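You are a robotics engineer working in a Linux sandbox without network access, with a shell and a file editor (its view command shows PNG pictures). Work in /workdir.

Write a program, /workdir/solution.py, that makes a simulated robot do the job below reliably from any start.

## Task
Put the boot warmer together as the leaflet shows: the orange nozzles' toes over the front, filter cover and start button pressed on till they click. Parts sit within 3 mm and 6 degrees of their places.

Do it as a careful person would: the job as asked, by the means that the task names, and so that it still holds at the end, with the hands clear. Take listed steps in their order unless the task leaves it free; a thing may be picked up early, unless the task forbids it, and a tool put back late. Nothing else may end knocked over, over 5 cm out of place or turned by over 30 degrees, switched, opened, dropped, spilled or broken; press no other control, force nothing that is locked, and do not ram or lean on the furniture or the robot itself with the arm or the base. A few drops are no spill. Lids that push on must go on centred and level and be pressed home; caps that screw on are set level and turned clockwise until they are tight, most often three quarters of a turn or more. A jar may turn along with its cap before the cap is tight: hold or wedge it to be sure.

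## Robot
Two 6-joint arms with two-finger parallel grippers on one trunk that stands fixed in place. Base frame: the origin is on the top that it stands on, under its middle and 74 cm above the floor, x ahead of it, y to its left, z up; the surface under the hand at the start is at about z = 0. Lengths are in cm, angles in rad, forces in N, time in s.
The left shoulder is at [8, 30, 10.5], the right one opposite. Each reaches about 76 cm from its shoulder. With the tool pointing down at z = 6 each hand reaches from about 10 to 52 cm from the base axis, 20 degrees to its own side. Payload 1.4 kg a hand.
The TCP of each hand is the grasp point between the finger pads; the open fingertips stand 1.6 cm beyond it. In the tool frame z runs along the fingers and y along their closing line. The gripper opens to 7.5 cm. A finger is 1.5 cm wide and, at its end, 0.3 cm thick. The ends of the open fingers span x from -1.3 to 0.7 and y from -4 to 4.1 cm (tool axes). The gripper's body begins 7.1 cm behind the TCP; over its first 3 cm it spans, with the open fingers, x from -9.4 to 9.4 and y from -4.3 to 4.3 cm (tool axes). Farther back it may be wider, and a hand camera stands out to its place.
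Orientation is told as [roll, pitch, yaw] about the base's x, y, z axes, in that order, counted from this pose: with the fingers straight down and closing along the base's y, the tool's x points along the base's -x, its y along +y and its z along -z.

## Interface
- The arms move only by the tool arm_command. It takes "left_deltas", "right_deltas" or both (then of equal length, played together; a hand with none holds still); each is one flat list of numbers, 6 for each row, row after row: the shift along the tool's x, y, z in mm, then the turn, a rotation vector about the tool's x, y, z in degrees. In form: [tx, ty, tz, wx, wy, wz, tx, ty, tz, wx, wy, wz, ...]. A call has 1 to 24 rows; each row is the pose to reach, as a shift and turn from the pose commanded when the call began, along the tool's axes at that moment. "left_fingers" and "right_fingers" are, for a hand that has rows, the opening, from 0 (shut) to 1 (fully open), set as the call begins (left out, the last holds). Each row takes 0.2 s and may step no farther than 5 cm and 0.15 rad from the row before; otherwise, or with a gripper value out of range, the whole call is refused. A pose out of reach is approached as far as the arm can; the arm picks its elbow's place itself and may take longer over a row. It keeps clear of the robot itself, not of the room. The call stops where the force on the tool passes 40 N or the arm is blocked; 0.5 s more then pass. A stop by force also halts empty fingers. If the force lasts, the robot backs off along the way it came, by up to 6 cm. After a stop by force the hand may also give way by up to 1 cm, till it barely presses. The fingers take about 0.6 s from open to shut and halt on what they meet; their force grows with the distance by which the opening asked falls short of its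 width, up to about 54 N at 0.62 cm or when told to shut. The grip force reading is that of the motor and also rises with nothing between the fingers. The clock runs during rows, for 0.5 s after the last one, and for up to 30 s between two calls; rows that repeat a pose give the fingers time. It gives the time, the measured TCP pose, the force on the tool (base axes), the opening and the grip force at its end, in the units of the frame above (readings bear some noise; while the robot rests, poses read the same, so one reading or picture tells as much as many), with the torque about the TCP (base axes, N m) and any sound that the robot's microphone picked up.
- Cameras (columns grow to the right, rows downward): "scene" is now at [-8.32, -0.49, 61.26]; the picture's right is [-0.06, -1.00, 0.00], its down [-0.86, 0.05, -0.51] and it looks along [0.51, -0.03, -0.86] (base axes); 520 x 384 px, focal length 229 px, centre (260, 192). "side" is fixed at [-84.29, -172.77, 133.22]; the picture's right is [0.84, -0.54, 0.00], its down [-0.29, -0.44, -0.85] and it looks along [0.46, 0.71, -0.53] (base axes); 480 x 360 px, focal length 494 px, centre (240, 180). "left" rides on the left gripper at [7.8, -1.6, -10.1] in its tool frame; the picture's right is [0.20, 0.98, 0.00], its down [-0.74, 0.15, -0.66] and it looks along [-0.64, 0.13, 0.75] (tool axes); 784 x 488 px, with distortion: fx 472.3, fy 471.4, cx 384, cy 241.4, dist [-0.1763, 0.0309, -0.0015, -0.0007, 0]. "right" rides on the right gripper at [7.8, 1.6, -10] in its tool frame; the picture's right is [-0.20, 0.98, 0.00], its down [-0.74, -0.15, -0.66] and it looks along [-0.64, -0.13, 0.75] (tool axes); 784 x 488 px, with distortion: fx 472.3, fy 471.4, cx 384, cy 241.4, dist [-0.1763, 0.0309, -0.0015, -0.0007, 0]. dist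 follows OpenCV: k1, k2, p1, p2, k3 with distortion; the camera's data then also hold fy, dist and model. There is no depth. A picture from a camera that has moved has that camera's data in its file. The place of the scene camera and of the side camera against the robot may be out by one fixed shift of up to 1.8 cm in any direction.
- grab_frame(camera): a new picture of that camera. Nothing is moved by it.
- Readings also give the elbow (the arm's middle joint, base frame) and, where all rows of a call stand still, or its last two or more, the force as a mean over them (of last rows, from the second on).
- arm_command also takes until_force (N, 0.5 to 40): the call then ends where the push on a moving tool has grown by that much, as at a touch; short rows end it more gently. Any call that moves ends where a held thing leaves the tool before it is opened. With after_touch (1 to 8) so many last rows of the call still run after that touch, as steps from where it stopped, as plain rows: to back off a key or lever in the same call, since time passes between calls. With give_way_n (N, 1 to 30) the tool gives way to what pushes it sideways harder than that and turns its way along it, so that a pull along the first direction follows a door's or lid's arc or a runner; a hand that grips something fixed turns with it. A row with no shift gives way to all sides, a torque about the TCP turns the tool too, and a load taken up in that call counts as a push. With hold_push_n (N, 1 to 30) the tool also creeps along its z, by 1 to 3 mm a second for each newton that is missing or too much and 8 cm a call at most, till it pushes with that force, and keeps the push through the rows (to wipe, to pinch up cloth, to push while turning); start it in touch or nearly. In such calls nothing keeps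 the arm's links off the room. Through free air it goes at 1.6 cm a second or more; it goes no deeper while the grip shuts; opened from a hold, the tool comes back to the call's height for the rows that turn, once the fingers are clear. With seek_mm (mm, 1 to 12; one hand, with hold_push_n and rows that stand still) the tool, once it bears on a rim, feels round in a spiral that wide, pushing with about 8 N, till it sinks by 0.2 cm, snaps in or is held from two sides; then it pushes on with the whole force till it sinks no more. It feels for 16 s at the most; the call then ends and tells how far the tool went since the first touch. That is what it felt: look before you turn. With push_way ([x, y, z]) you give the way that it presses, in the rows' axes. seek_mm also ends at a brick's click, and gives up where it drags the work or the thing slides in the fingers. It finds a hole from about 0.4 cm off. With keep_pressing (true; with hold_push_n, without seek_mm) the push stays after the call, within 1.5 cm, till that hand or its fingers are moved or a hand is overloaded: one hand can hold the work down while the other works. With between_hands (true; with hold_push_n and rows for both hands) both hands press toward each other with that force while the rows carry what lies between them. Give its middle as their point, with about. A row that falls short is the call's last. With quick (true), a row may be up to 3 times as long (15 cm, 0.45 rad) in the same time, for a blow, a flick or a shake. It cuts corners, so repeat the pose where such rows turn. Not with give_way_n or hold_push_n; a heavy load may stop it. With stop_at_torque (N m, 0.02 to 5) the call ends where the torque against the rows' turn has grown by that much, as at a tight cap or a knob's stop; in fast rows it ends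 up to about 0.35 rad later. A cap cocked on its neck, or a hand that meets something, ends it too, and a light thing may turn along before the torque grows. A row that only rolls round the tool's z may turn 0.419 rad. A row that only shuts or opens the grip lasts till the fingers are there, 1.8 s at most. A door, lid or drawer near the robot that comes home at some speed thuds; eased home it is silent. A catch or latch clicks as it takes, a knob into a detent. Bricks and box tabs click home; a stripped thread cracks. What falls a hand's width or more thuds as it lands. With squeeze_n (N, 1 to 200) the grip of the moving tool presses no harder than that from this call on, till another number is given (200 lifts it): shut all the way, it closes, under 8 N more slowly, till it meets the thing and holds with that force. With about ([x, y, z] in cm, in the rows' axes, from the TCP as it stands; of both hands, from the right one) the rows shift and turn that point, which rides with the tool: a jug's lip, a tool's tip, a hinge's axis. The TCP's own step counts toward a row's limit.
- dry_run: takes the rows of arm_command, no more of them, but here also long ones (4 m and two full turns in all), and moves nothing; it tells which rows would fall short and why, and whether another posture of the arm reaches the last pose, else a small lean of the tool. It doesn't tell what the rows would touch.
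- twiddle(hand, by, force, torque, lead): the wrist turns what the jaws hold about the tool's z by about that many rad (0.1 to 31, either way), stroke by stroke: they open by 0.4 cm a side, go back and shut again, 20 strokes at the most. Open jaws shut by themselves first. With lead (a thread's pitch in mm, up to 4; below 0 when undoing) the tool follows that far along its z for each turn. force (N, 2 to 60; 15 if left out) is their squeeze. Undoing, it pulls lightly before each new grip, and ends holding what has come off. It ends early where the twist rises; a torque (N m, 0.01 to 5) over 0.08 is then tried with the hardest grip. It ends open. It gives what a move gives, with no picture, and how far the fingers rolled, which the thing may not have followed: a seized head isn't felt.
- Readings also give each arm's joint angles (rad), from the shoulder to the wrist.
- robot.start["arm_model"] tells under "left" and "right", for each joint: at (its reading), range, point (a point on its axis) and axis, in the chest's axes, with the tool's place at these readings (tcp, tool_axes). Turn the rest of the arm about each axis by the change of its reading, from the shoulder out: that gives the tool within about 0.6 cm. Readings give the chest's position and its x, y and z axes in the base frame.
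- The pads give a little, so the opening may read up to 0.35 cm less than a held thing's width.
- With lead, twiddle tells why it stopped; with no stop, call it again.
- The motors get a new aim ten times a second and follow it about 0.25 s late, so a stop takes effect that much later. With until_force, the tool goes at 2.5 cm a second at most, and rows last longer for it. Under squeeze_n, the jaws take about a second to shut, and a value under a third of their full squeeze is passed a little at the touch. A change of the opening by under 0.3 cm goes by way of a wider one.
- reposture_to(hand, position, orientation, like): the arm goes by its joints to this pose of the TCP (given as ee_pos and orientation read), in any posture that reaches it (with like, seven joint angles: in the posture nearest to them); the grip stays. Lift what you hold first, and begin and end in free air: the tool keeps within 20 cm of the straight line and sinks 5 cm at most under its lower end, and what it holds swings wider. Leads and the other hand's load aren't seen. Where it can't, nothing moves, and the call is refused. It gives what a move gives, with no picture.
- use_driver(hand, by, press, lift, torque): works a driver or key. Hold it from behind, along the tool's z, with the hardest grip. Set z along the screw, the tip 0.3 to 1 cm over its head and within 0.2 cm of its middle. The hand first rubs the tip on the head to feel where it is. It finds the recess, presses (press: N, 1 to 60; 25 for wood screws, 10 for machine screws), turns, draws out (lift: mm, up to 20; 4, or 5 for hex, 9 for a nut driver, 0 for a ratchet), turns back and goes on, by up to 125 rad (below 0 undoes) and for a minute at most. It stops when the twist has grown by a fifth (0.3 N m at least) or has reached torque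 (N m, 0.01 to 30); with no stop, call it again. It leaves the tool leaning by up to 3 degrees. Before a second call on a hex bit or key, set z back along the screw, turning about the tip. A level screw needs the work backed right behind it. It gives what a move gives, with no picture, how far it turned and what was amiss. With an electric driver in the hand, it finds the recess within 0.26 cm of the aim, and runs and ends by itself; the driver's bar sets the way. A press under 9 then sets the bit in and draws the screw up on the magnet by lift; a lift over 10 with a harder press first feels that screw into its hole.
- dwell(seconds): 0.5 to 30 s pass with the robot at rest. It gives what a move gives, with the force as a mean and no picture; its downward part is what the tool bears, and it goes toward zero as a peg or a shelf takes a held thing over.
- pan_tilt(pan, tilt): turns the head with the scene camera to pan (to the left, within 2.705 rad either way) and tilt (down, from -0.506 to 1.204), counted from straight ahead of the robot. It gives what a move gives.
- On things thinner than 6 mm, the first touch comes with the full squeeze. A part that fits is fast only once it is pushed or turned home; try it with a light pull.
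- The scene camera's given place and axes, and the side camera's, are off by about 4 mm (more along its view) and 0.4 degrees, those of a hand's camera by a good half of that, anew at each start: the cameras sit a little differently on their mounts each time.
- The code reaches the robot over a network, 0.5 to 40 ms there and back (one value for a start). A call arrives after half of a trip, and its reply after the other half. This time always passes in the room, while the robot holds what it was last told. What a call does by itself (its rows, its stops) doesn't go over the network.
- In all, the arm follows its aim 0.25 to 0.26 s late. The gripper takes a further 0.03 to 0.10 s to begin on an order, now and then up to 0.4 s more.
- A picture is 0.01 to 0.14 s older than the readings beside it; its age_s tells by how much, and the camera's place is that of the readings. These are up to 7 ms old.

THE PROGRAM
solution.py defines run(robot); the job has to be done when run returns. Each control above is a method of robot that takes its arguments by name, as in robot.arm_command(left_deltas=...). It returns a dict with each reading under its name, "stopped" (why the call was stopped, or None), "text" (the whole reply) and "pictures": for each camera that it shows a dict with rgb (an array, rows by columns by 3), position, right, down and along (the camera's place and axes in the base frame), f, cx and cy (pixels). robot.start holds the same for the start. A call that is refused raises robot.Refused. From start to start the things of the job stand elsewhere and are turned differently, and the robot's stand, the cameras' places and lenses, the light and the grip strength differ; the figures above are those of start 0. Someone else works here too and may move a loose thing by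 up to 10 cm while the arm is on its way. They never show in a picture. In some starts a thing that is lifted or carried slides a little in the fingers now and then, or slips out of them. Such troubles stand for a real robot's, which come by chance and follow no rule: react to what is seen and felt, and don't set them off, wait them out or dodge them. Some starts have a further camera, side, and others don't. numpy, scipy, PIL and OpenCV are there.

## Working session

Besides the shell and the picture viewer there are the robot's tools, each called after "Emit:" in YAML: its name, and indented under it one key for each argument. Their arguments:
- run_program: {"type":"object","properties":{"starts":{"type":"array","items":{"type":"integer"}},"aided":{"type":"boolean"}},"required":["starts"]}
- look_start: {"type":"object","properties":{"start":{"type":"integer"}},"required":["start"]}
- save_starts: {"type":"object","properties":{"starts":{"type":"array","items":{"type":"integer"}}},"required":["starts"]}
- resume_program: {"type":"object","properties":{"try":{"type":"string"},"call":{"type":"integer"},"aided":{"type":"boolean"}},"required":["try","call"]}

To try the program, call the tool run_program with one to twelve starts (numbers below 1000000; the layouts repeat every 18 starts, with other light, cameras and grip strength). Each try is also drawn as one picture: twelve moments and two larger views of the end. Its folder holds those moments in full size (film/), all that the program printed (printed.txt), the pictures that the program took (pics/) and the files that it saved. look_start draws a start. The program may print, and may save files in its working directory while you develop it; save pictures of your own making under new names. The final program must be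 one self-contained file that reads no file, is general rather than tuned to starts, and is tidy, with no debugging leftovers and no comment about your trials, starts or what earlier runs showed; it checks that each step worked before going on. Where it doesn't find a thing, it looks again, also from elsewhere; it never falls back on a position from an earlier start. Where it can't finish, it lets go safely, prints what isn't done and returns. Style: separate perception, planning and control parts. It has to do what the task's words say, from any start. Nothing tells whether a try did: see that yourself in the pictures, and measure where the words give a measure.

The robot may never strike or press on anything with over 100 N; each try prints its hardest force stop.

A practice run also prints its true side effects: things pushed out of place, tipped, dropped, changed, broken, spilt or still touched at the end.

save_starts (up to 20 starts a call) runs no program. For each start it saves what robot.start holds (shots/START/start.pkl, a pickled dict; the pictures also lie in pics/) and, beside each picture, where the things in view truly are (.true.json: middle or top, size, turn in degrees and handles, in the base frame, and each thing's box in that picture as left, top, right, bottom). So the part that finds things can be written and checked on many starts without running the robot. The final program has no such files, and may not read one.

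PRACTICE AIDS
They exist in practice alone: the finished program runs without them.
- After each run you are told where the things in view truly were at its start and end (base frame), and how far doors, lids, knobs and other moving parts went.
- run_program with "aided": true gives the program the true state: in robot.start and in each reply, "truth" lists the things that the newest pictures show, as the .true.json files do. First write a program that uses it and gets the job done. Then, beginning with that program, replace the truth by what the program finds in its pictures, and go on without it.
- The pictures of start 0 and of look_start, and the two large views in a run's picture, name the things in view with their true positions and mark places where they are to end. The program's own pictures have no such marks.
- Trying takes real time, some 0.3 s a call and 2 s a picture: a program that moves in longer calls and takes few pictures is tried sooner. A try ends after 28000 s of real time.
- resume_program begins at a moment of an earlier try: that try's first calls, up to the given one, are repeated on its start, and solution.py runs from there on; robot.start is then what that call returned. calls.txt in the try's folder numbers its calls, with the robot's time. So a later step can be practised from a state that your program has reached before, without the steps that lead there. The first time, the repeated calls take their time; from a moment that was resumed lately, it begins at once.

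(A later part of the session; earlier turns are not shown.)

View /workdir/v/a.png

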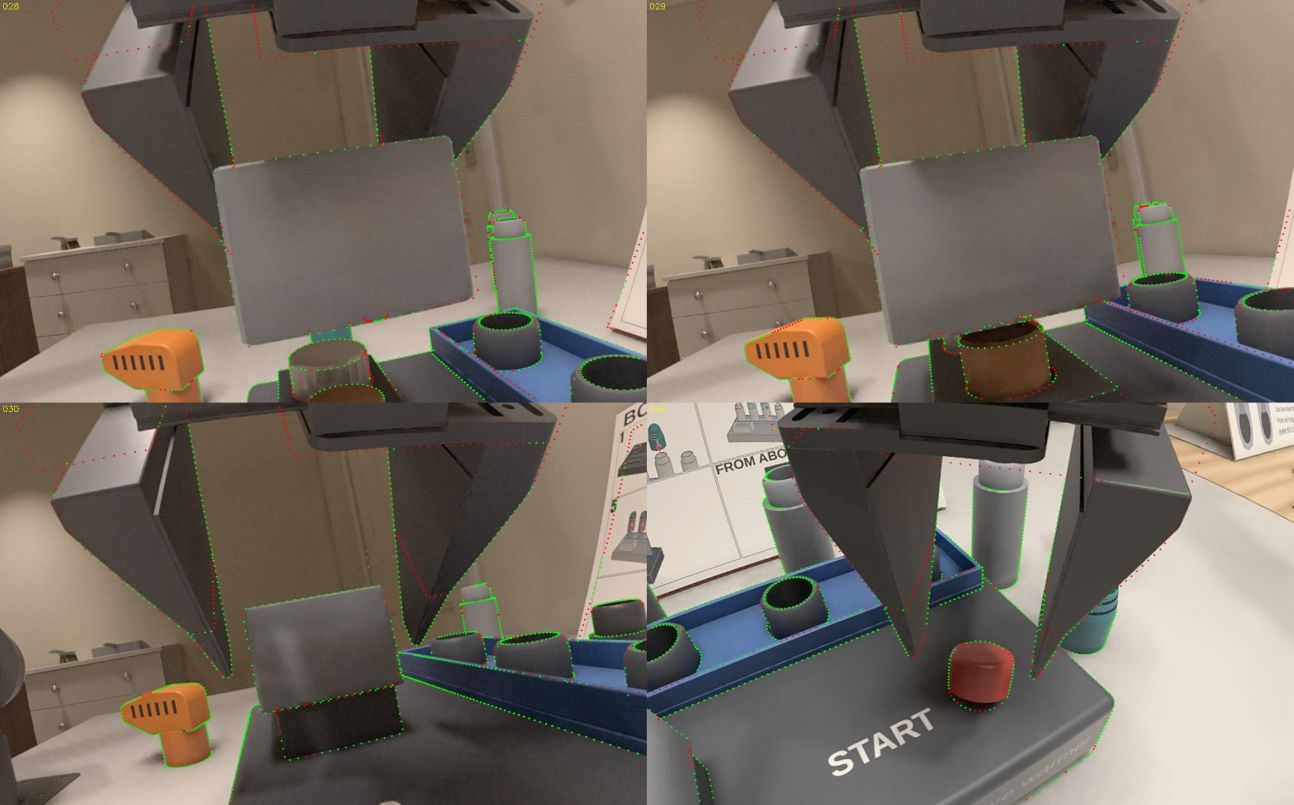

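```bash
cd /workdir; wc -l src/*.py dev/*.py build.py; cat build.py
```

```text
   159 src/10_geometry.py
   354 src/20_models.py
   624 src/30_perception.py
   334 src/40_planning.py
    91 src/50_control.py
   142 src/60_job.py
    39 dev/ba0.py
    52 dev/ba1.py
    54 dev/ba2.py
    32 dev/cal0.py
    23 dev/cal1.py
    22 dev/col.py
    50 dev/dbg.py
    46 dev/ex.py
    48 dev/fba.py
    22 dev/fing.py
    59 dev/kin.py
    20 dev/leaf.py
    16 dev/mont.py
     7 dev/rd.py
    22 dev/rect.py
  1704 dev/sol.py
    11 dev/t_b.py
    13 dev/t_cand.py
    31 dev/t_det.py
    19 dev/t_p2.py
    19 dev/t_p3.py
    31 dev/t_plan.py
    27 dev/t_rob.py
   187 dev/vis.py
    12 dev/ws.py
     7 build.py
  4277 total
import glob,sys
final='final' in sys.argv
out=''
for f in sorted(glob.glob('/workdir/src/*.py')):
    out+=''.join(l for l in open(f) if not(final and l.rstrip().endswith('#dbg')))
open('/workdir/dev/sol.py','w').write(out)
if len(sys.argv)>1: open('/workdir/solution.py','w').write(out)
```

```bash
cd /workdir; cat src/00* src/10_geometry.py src/20_models.py
```

```text
"""Assembles the boot warmer in the order of its leaflet.

The file has five parts: geometry and kinematics, models of the parts, perception
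(edge matching feeding one Kalman filter over the parts' poses and the arms' errors),
planning (grasps, free paths) and control (guarded moves, the job itself).
Lengths are in cm and angles in rad; a pose is a 4 x 4 matrix in the base frame.
"""
import itertools
from dataclasses import dataclass, field

import cv2
import numpy as np
from scipy.spatial import ConvexHull
from scipy.spatial.distance import cdist
from scipy.spatial.transform import Rotation
import sys; sys.path.insert(0, '/workdir/dev'); import dbg  #dbg

# ======================================================================================
# Geometry and kinematics
# ======================================================================================

UP = np.array([0.0, 0.0, 1.0])
FINGERS_DOWN = np.diag([-1.0, 1.0, -1.0])
DEG = np.pi / 180


def pose(rotation=np.eye(3), position=(0.0, 0.0, 0.0)):
    """Pose, or stack of poses, from rotation and position."""
    rotation, position = np.asarray(rotation), np.asarray(position)
    out = np.zeros(np.broadcast_shapes(rotation.shape[:-2], position.shape[:-1]) + (4, 4))
    out[..., :3, :3], out[..., :3, 3], out[..., 3, 3] = rotation, position, 1.0
    return out


def shift(x=0.0, y=0.0, z=0.0):
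    return pose(position=(x, y, z))


def turn(axis, angle):
    """Pose, or stack of poses, turned about the x, y or z axis."""
    i, j = {"x": (1, 2), "y": (2, 0), "z": (0, 1)}[axis]
    out = np.tile(np.eye(4), np.shape(angle) + (1, 1))
    out[..., i, i] = out[..., j, j] = np.cos(angle)
    out[..., j, i], out[..., i, j] = np.sin(angle), -np.sin(angle)
    return out


def inverse(frame):
    back = np.swapaxes(frame[..., :3, :3], -1, -2)
    return pose(back, -(back @ frame[..., :3, 3:])[..., 0])


def carry(frame, points):
    """Points given in a frame (or in each of a stack of frames), in the frame's parent."""
    moved = points @ np.swapaxes(frame[..., :3, :3], -1, -2)
    return moved + (frame[:3, 3] if frame.ndim == 2 else frame[..., None, :3, 3])


def from_twist(twist):
    """Pose from a shift and a rotation vector."""
    return pose(Rotation.from_rotvec(twist[..., 3:]).as_matrix(), twist[..., :3])


def to_twist(frame):
    return np.concatenate([frame[..., :3, 3], Rotation.from_matrix(frame[..., :3, :3]).as_rotvec()], -1)


def adjoint(frame):
    """Matrix that takes a small twist in a frame to the same twist in its parent."""
    rotation = frame[:3, :3]
    return np.block([[rotation, np.cross(frame[:3, 3], rotation.T).T], [np.zeros((3, 3)), rotation]])


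def between(start, end, fractions):
    """Poses on the straight line from start to end."""
    return start @ from_twist(np.outer(fractions, to_twist(inverse(start) @ end)))


def norm(vectors):
    return np.linalg.norm(vectors, axis=-1)


def unit(vectors):
    return vectors / np.maximum(norm(vectors), 1e-9)[..., None]


def lean_of(frame):
    """Angle between a frame's z axis and its parent's."""
    return np.arccos(np.clip(frame[..., 2, 2], -1, 1))


def yaw_of(frame):
    return np.arctan2(frame[1, 0] - frame[0, 1], frame[0, 0] + frame[1, 1])


def hand_pose(azimuth, tilt):
    """Tool at the origin whose fingers lean from straight down toward the azimuth."""
    return turn("z", azimuth) @ turn("y", -np.asarray(tilt)) @ pose(FINGERS_DOWN)


class Kinematics:
    """One arm as its motors read it: pan, shoulder, elbow, wrist pitch, wrist yaw, roll."""

    SHOULDER_OUT, UPPER_ARM, FOREARM, WRIST, HAND, TCP_OFFSET = 2.0, 26.40, 25.22, 7.39, 16.63, 4.40
    ELBOW_ZERO = -0.2402
    JOINTS = [0, 1, 3, 4, 5, 6]

    def __init__(self, model, chest):
        self.origin = np.array([*model["point"][0][:2], model["point"][1][2]]) + chest
        self.sense = np.sign(model["axis"][0][2])
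        self.low, self.high = np.array(model["range"])[self.JOINTS].T

    def links(self, q):
        """Frames of the upper arm, forearm, wrist link and tool; z runs along each link."""
        pan = pose(position=self.origin) @ turn("z", self.sense * q[..., 0])
        upper = pan @ shift(x=self.SHOULDER_OUT) @ turn("y", q[..., 1])
        fore = upper @ shift(z=self.UPPER_ARM) @ turn("y", q[..., 2] + self.ELBOW_ZERO)
        wrist = fore @ shift(z=self.FOREARM) @ turn("y", q[..., 3] - self.ELBOW_ZERO)
        tool = (wrist @ shift(z=self.WRIST) @ turn("x", self.sense * (q[..., 4] - np.pi / 2))
                @ turn("z", self.sense * q[..., 5]) @ shift(self.TCP_OFFSET, 0, self.HAND))
        return upper, fore, wrist, tool

    def tool(self, q):
        return self.links(q)[3]

    def joints(self, tool):
        """Joint angles for tool poses, elbow up; NaN where the arm is too short."""
        axes = tool[..., :3, :3]
        wrist = tool[..., :3, 3] - axes @ [self.TCP_OFFSET, 0, self.HAND] - self.origin
        pan = np.arctan2(wrist[..., 1], wrist[..., 0])
        local = turn("z", -pan)[..., :3, :3] @ axes
        side = -np.arcsin(np.clip(local[..., 1, 2], -1, 1))
        pitch = np.arctan2(local[..., 0, 2], local[..., 2, 2]) % (2 * np.pi)
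        roll = np.arctan2(local[..., 1, 0], local[..., 1, 1])
        out = norm(wrist[..., :2]) - self.SHOULDER_OUT - self.WRIST * np.sin(pitch)
        rise = wrist[..., 2] - self.WRIST * np.cos(pitch)
        a, b = self.UPPER_ARM, self.FOREARM
        cos_bend = (out ** 2 + rise ** 2 - a * a - b * b) / (2 * a * b)
        bend = np.arccos(np.where(np.abs(cos_bend) < 1, cos_bend, np.nan))
        shoulder = np.arctan2(out, rise) - np.arctan2(b * np.sin(bend), a + b * np.cos(bend))
        elbow = bend - self.ELBOW_ZERO
        return np.stack([self.sense * pan, shoulder, elbow, pitch - shoulder - elbow,
                         np.pi / 2 + self.sense * side, self.sense * roll], -1)

    def slack(self, q):
        """How far joint angles are from any limit and from a stretched elbow."""
        margin = np.minimum(q - self.low, self.high - q).min(-1)
        return np.nan_to_num(np.minimum(margin, q[..., 2] + self.ELBOW_ZERO - 0.25), nan=-1.0)

    def gravity_torque(self, q):
        """Approximate torque of the arm's weight on each joint, in N m."""
        upper = q[..., 1]
        fore = upper + q[..., 2] + self.ELBOW_ZERO
        pitch = upper + q[..., 2] + q[..., 3]
        side = q[..., 4] - np.pi / 2
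        wrist = (0.82 + 0.43 * np.cos(side)) * np.sin(pitch)
        elbow = wrist + 4.6 * np.sin(fore)
        return np.stack([0 * side, elbow + 7.6 * np.sin(upper), elbow, wrist,
                         0.43 * np.sin(side) * np.cos(pitch), 0 * side], -1)


# ======================================================================================
# Models of the parts and of the robot
# ======================================================================================

def ring(radius, z, x=0.0, y=0.0, corners=40):
    angle = np.arange(corners) * 2 * np.pi / corners
    return np.c_[x + radius * np.cos(angle), y + radius * np.sin(angle), np.full(corners, z)]


def lathe(profile, x=0.0, y=0.0, corners=40):
    return np.vstack([ring(radius, z, x, y, corners) for radius, z in profile])


def box(xs, ys, zs):
    return np.array(list(itertools.product(xs, ys, zs)), float)


def rounded(points, radius):
    """Corners of the hull of balls about the points."""
    around, rise = np.meshgrid((np.arange(12) + 0.5) * np.pi / 6, (np.arange(6) - 2.5) * np.pi / 6)
    ball = np.stack([np.cos(around) * np.cos(rise), np.sin(around) * np.cos(rise), np.sin(rise)], -1)
    return (points[:, None] + radius * ball.reshape(-1, 3) / np.cos(np.pi / 12) ** 2).reshape(-1, 3)


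def rectangle(xs, ys, z):
    """Loop that runs counter-clockwise seen from above."""
    return np.array([(xs[0], ys[0], z), (xs[1], ys[0], z), (xs[1], ys[1], z), (xs[0], ys[1], z)])


def spread(starts, ends, gap):
    """Evenly spaced samples on line segments: segment index, point and step."""
    counts = np.maximum(1, np.round(norm(ends - starts) / gap)).astype(int)
    index = np.repeat(np.arange(len(starts)), counts)
    rank = np.arange(len(index)) - np.repeat(np.cumsum(counts) - counts, counts) + 0.5
    steps = ((ends - starts) / counts[:, None])[index]
    return index, starts[index] + steps * rank[:, None], steps


def thin_out(points, cell):
    return points[np.unique(np.round(points / cell), axis=0, return_index=True)[1]]


@dataclass
class Piece:
    """Convex piece of a shape; the corners of a sharp one show as edges in pictures."""
    corners: np.ndarray
    sharp: bool = False
    is_round: bool = False


@dataclass
class Mark:
    """Closed line on a piece: the rim of a hole or a printed figure.

    shade is 1 if the side to the left of the line is darker, -1 if lighter, 0 if unknown.
    width is that of the figure, which a picture has to resolve.
    """
    loop: np.ndarray
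    normal: np.ndarray
    piece: int = 0
    shade: int = 1
    width: float = np.inf


class Shape:
    """Convex pieces with marks on them, sampled along every edge that can show in a picture."""

    def __init__(self, pieces, marks=(), gap=0.3):
        self.pieces, self.planes, rows = pieces, [], []
        for number, piece in enumerate(pieces):
            hull = ConvexHull(piece.corners)
            normals = hull.equations[:, :3]
            self.planes.append(np.unique(hull.equations.round(4), axis=0))
            face, corner = np.nonzero(hull.neighbors > np.arange(len(normals))[:, None])
            other = hull.neighbors[face, corner]
            flatness = (normals[face] * normals[other]).sum(1)
            ends = [piece.corners[hull.simplices[face, (corner + k) % 3]] for k in (1, 2)]
            edge, points, steps = spread(*ends, gap)
            row = (points, steps, normals[face][edge], normals[other][edge], (flatness[edge] < 0.5) & piece.sharp,
                   np.full(len(edge), number), np.zeros(len(edge)), np.full(len(edge), np.inf))
            rows.append([column[flatness[edge] < 0.99999] for column in row])
        for mark in marks:
            edge, points, steps = spread(mark.loop, np.roll(mark.loop, -1, 0), gap)
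            normals = np.broadcast_to(mark.normal, mark.loop.shape)[edge]
            rows.append((points, steps, normals, normals, np.ones(len(edge), bool),
                         *(np.full(len(edge), value) for value in (mark.piece, mark.shade, mark.width))))
        (self.points, self.steps, self.normal_a, self.normal_b, self.drawn, self.piece_of,
         self.shade, self.width) = (np.concatenate(column) for column in zip(*rows))
        bounds = np.array([(piece.corners.min(0), piece.corners.max(0)) for piece in pieces])
        self.centres, self.halves = bounds.mean(1), (bounds[:, 1] - bounds[:, 0]) / 2
        self.low, self.high = bounds[:, 0].min(0), bounds[:, 1].max(0)
        self.middle, self.radius = (self.low + self.high) / 2, norm(self.high - self.low) / 2
        self.skin = thin_out(self.points, max(0.7, self.radius / 4))
        self.templates = {}

    def outline(self, eye, finest):
        """Indices of the samples that the eye sees as silhouette or as drawn edges no finer than that."""
        rays = unit(eye - self.points)
        a, b = (rays * self.normal_a).sum(1), (rays * self.normal_b).sum(1)
        facing = np.maximum(a, b)
        shown = np.nonzero((((a > 0) != (b > 0)) | (self.drawn & (facing > 0.12))) & (self.width > finest))[0]
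        return shown[~self.hides(eye, self.points[shown], own_piece=self.piece_of[shown])]

    def hides(self, eye, points, grow=-0.03, own_piece=None):
        """Which points the shape, grown by a margin, hides from the eye."""
        rays = points - eye
        hidden = np.zeros(len(points), bool)
        for number, (planes, centre, half) in enumerate(zip(self.planes, self.centres, self.halves)):
            along = np.clip(rays @ (centre - eye) / (rays * rays).sum(1), 0, 1)
            near = (norm(eye + rays * along[:, None] - centre) < norm(half) + abs(grow)) & ~hidden
            if own_piece is not None:
                near &= own_piece != number
            if near.any():
                slope = rays[near] @ planes[:, :3].T
                cut = (grow - planes[:, :3] @ eye - planes[:, 3]) / np.where(np.abs(slope) < 1e-9, 1e-9, slope)
                enters = np.where(slope < 0, cut, 0).max(1, initial=0)
                hidden[near] = enters < np.where(slope >= 0, cut, 1).min(1, initial=1)
        return hidden

    def template(self, sector, level, count=48):
        """Evenly spread samples of the outline seen from a direction given in steps of 10 degrees."""
        if (sector, level) not in self.templates:
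            around, rise = sector * 10 * DEG, level * 10 * DEG
            way = np.array([np.cos(around) * np.cos(rise), np.sin(around) * np.cos(rise), np.sin(rise)])
            shown = self.outline(self.middle + 60 * way, finest=0.5)
            length = np.cumsum(norm(np.cross(self.steps[shown], way)))
            self.templates[sector, level] = shown[np.searchsorted(length, (np.arange(count) + 0.5) / count * length[-1])]
        return self.templates[sector, level]

    def distance(self, points):
        """Signed distance of points from the pieces; if anything, it is told too short."""
        nearest = np.full(points.shape[:-1], np.inf)
        for piece, planes, centre, half in zip(self.pieces, self.planes, self.centres, self.halves):
            offset = np.abs(points - centre)
            beyond = offset - half
            if piece.is_round:
                beyond = np.stack([norm(offset[..., :2]) - half[0], beyond[..., 2]], -1)
            distance = norm(np.maximum(beyond, 0)) + np.minimum(beyond.max(-1), 0)
            if len(planes) < 12:
                distance = np.maximum(distance, (points @ planes[:, :3].T + planes[:, 3]).max(-1))
            nearest = np.minimum(nearest, distance)
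        return nearest

    def box_distance(self, points):
        """Signed distance of points from the box that encloses the whole shape."""
        beyond = np.abs(points - self.middle) - (self.high - self.low) / 2
        return norm(np.maximum(beyond, 0)) + np.minimum(beyond.max(-1), 0)


def turned_piece(profile, x=0.0, y=0.0, sharp=False):
    return Piece(lathe(profile, x, y), sharp, is_round=True)


DECK, PAN_FLOOR, BLOCK_TOP, SPIGOT_TOP, PEG_TOP, NECK = 5.0, 0.3, 6.8, 7.2, 5.9, 1.8
GREY_LENGTH, BLACK_LENGTH = 10.3, 7.3
SPIGOTS = [(x, 4.2) for x in (-10.8, -3.6, 3.6, 10.8)]
FILTER_WELL, CEDAR_WELL, BLOCK, PEG = (-9.1, -4.8), (-4.7, -4.8), (-7.0, -4.8), (9.5, -5.0)


def base_shape():
    """The warmer's base; its front, with the wells and the button's peg, faces -y."""
    housing = rounded(box((-14.35, 14.35), (-8.35, 8.35), (0.35, DECK - 0.65)), 0.63)
    pieces = [Piece(housing), Piece(box((-11.5, -2.5), (-7.0, -2.6), (DECK, BLOCK_TOP)), sharp=True),
              turned_piece([(0.4, DECK), (0.4, PEG_TOP)], *PEG, sharp=True)]
    marks = [Mark(ring(1.68, BLOCK_TOP, *FILTER_WELL), UP, 1), Mark(ring(1.28, BLOCK_TOP, *CEDAR_WELL), UP, 1)]
    for x, y in SPIGOTS:
        marks.append(Mark(ring(1.28, SPIGOT_TOP, x, y), UP, len(pieces)))
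        pieces.append(turned_piece([(1.62, DECK), (1.62, SPIGOT_TOP - 0.6), (1.33, SPIGOT_TOP)], x, y))
    return Shape(pieces, marks)


def pan_shape():
    length, width, wall, height = 14.0, 2.8, 0.25, 1.5
    boxes = [box((-length, length), (-width, width), (0, PAN_FLOOR))]
    for side in (1, -1):
        boxes.append(box((-length, length), (side * width, side * (width - wall)), (0, height)))
        boxes.append(box((side * length, side * (length - wall)), (-width, width), (0, height)))
    holes = [Mark(ring(1.73, PAN_FLOOR, x), UP, shade=0) for x, _ in SPIGOTS]
    return Shape([Piece(corners) for corners in boxes], holes)


def tube_shape(length):
    neck = [(1.63, length - NECK), (1.63, length - 0.45), (1.31, length)]
    return Shape([turned_piece([(1.985, 0), (1.985, length - NECK)]), turned_piece(neck)],
                 [Mark(ring(1.29, length), UP, 1)])


def teal_shape():
    profile = np.array([(1.98, 0), (1.98, 3.2), (1.39, 6.0), (0.98, 6.67), (0.7, 6.8)])
    stripes = []
    for z, shade in itertools.product((3.7, 4.4, 5.1), (1, -1)):
        z -= 0.09 * shade
        loop = ring(np.interp(z, profile[:, 1], profile[:, 0]), z)
        stripes.append(Mark(loop, unit(loop * [1, 1, 0]) + 0.2 * UP, shade=shade, width=0.18))
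    return Shape([turned_piece(profile)], stripes)


def orange_shape():
    """The boot nozzle; its toe points along -y."""
    side = [(1.97, 2.87), (1.93, 5.55), (1.39, 6.13), (-1.23, 6.32), (-4.46, 5.48), (-4.52, 4.25), (-1.98, 2.87)]
    head = np.array([(x, y, z) for y, z in side for x in (-1.76, 1.76)])
    return Shape([turned_piece([(1.985, 0), (1.985, 2.9)]), Piece(head)])


def cover_shape():
    slots = [Mark(rectangle((x - 0.15, x + 0.15), (-1.75, 1.75), 3.73), UP, width=0.3)
             for x in 0.9 * np.arange(-4, 5)]
    return Shape([Piece(box((-4.95, 4.95), (-2.64, 2.64), (0, 3.72)), sharp=True)], slots)


def finger_shape(side):
    """Finger with its pad in the plane y = 0 of the tool, lying toward side * y."""
    knee = [(0.65, 0.74, -1.18), (0.65, 0, -1.18), (-2.95, 0.07, -1.18), (-2.95, 0.5, -1.18)]
    tip = [(0.62, 0, 1.52), (0.62, 0.28, 1.52), (-0.61, 0, 1.48), (-0.61, 0.15, 1.48)]
    root = [(0.6, 2.35, -4.9), (0.65, 2.4, -6.3), (0.65, 0.3, -6.3), (-7.7, 0.4, -6.5), (-7.7, 1.0, -6.5),
            (-1.5, 2.4, -6.5)]
    rack = box((-7.0, 0.8), (-3.9 if side < 0 else 0.0, 2.3), (-8.0, -6.4 if side < 0 else -7.0))
    return Shape([Piece(np.array(corners) * [1, side, 1]) for corners in (tip + knee, knee + root, rack)], gap=0.2)


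def leaflet_shape():
    """The leaflet's board, which leans back from its foot toward +x."""
    board = carry(turn("y", 35 * DEG), box((0, 0.2), (-21.7, 21.7), (0, 30.7)))
    return Shape([Piece(board)], gap=0.6)


@dataclass
class Grip:
    """Way to hold a thing, in its frame: the pads close across the azimuth, on one of the anchors."""
    azimuth: float
    width: float
    anchors: list
    depth: float = 0.0  # how far beyond the TCP the anchor lies


@dataclass(eq=False)
class Kind:
    """A kind of thing.

    symmetry: turns about z that leave it the same (0 for any turn).
    colour: its red/green and blue/green log ratios and its brightness, against the table.
    falls: the directions in its frame that can point down once it has fallen over.
    """
    name: str
    shape: Shape
    count: int
    symmetry: int
    colour: tuple
    grips: list = field(default_factory=list)
    falls: list = field(default_factory=list)
    reversible: bool = False  # the same upside down

    def turns(self, step=15 * DEG):
        """The poses, relative to its own, in which it looks the same."""
        count = self.symmetry or round(2 * np.pi / step)
        return turn("z", np.arange(count) * 2 * np.pi / count)

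    def equivalents(self):
        """Its turns, and those upside down if it is reversible."""
        flips = [np.eye(4)] + [shift(z=self.shape.high[2]) @ turn("x", np.pi)] * self.reversible
        return np.concatenate([flip @ self.turns() for flip in flips])

    def rests(self):
        """The poses in which it can lie on the table with its middle over the origin, upright first."""
        corners = np.vstack([piece.corners for piece in self.shape.pieces])
        rests = [shift(*-self.shape.middle[:2])]
        for down in unit(np.array(self.falls, float).reshape(-1, 3)):
            axis = np.cross(down, -UP) if down[2] < 0.999 else np.array([1.0, 0.0, 0.0])
            lying = from_twist(np.r_[0, 0, 0, unit(axis) * np.arccos(-down[2])])
            rests.append(shift(*-carry(lying, self.shape.middle)[:2], -carry(lying, corners)[:, 2].min()) @ lying)
        return rests


def round_grip(radius, heights, depth=0.0):
    return [Grip(0.0, 2 * radius, [(0, 0, z) for z in heights], depth)]


def plug_shape(radius, height):
    return Shape([turned_piece([(radius, 0), (radius, height)], sharp=True)], gap=0.2)


SIDE, FLANK = (1, 0, 0), (0, 1, 0)
BASE = Kind("base", base_shape(), 1, 1, (-0.04, 0.06, -0.71))
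LEAFLET = Kind("leaflet", leaflet_shape(), 1, 1, (0.03, -0.05, -0.05))
PAN = Kind("drip pan", pan_shape(), 1, 2, (-0.27, 0.40, -0.58),
           [Grip(0.0, 5.6, [(x, 0, 0.95) for x in (0, 4, -4, 8, -8)], 1.0)], [UP, FLANK])
CEDAR = Kind("cedar cartridge", plug_shape(1.19, 3.07), 1, 0, (0.31, -0.28, -0.72),
             round_grip(1.19, (2.45, 1.6), 1.0), [SIDE], reversible=True)
FILTER = Kind("air filter", plug_shape(1.57, 3.09), 1, 0, (0.0, 0.0, 0.2),
              round_grip(1.57, (2.45, 1.6), 1.0), [SIDE], reversible=True)
BUTTON = Kind("start button", Shape([turned_piece([(1.37, 0), (1.37, 1.43), (1.17, 1.63)])], gap=0.2), 1, 0,
              (0.97, -0.07, -0.88), round_grip(1.37, (0.95,), 1.0), [SIDE, UP])
COVER = Kind("filter cover", cover_shape(), 1, 2, (-0.03, 0.04, -0.25), [Grip(0.0, 5.28, [(0, 0, 2.3)])], [UP, FLANK, SIDE])
GREY = Kind("grey tube", tube_shape(GREY_LENGTH), 4, 0, (-0.03, 0.02, -0.68), round_grip(1.985, (6.3, 4.5)), [SIDE, UP])
BLACK = Kind("black tube", tube_shape(BLACK_LENGTH), 2, 0, (0.0, -0.01, -1.44), round_grip(1.985, (3.5,)), [SIDE, UP])
TEAL = Kind("teal nozzle", teal_shape(), 2, 0, (-0.61, 0.05, -0.92), round_grip(1.98, (2.2,)), [SIDE, (0.98, 0, 0.21)])
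ORANGE = Kind("orange nozzle", orange_shape(), 2, 1, (0.5, -0.5, -0.48),
              [Grip(side * np.pi / 2, 3.52, [(0, -0.3, 4.9)], 0.5) for side in (1, -1)]
              + [Grip(azimuth, 6.47, [(0, -1.27, 4.9)], 0.3) for azimuth in (0, np.pi)],
              [(1, -0.05, 0), (-1, -0.05, 0), FLANK, (0, 0.08, 1), (0, -0.25, 0.97), (0, -0.86, -0.51)])
KINDS = [BASE, LEAFLET, PAN, ORANGE, TEAL, BUTTON, CEDAR, COVER, FILTER, GREY, BLACK]


@dataclass(eq=False)
class Slot:
    """Place of a part: its seat in the frame of what carries it (another slot's part, else the base)."""
    kind: Kind
    seat: np.ndarray
    depth: float  # how far the part sinks once it has met its counterpart
    below: "Slot" = None
    drop: float = 0.0  # how far above its seat it is let go
    clicks: bool = False
    part: "Body" = None


def leaflet_steps():
    """The leaflet's steps after the first, each with the slots that it fills in any order."""
    tubes = [Slot(GREY, shift(x, y, DECK + PAN_FLOOR), SPIGOT_TOP - DECK - PAN_FLOOR) for x, y in SPIGOTS]
    on_grey, on_black = shift(z=GREY_LENGTH - NECK), shift(z=BLACK_LENGTH - NECK)
    risers = [Slot(BLACK, on_grey, NECK, below) for below in (tubes[0], tubes[3])]
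    return [[Slot(PAN, shift(0, SPIGOTS[0][1], DECK), SPIGOT_TOP - DECK)],
            [Slot(kind, shift(*well, DECK), BLOCK_TOP - DECK, drop=0.4)
             for kind, well in ((CEDAR, CEDAR_WELL), (FILTER, FILTER_WELL))],
            [Slot(BUTTON, shift(*PEG, DECK), PEG_TOP - DECK, clicks=True),
             Slot(COVER, shift(*BLOCK, DECK), FILTER.shape.high[2], clicks=True)],
            tubes,
            [Slot(TEAL, on_grey, NECK, below) for below in tubes[1:3]],
            risers,
            [Slot(ORANGE, on_black, NECK, below) for below in risers]]


def balls_along(start, end, radius):
    """Rows of (x, y, z, radius) that cover a rod."""
    count = int(np.ceil(norm(np.subtract(end, start)) / (0.8 * radius))) + 1
    return np.c_[np.linspace(start, end, count), np.full(count, radius)]


FINGERS = {side: finger_shape(side) for side in (1, -1)}
FINGER_SKINS = {side: thin_out(shape.points[shape.piece_of < 2], 0.8) for side, shape in FINGERS.items()}
FINGER_TIP = np.array([(x, 0.0, 1.52) for x in (-0.61, 0.62)])
FULL_OPENING = 7.5
SHOULDER_BALLS = np.vstack([balls_along((0, y, 0), (0, y, 5.5), 3.5) for y in (-1.4, 1.4)])
LINK_BALLS = [
    np.vstack([SHOULDER_BALLS, balls_along((0, 0, 9), (0, 0, 19), 4.0), balls_along((0, 0, 20), (0, 0, 26.4), 5.6)]),
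    balls_along((-6, 0, 2), (0, 0, 25.2), 4.4),
    balls_along((-4.5, 0, 5.5), (1, 0, 4), 4.2),
    np.vstack([balls_along((-4.4, 0, -17), (-4.4, 0, -10.2), 3.5)]
              + [balls_along((x, -3.4, -8.6), (x, 3.4, -8.6), 1.8) for x in (-8.0, -5.4, -2.8, -0.2)]
              + [balls_along((1, 0, -10.5), (6, 0, -11), 1.7)])]
CAMERA_RADIUS = 2.3
POLE_BALLS = np.vstack([[(0, 0, 0, 7.0)], balls_along((0, 0, 5), (-2, 0, 12), 4.2),
                        balls_along((-2, 0, 12), (-15, 0, 45), 2.8), balls_along((-15, 0, 45), (-15, 0, 62), 2.8)])cat: 'src/00*': No such file or directory
```

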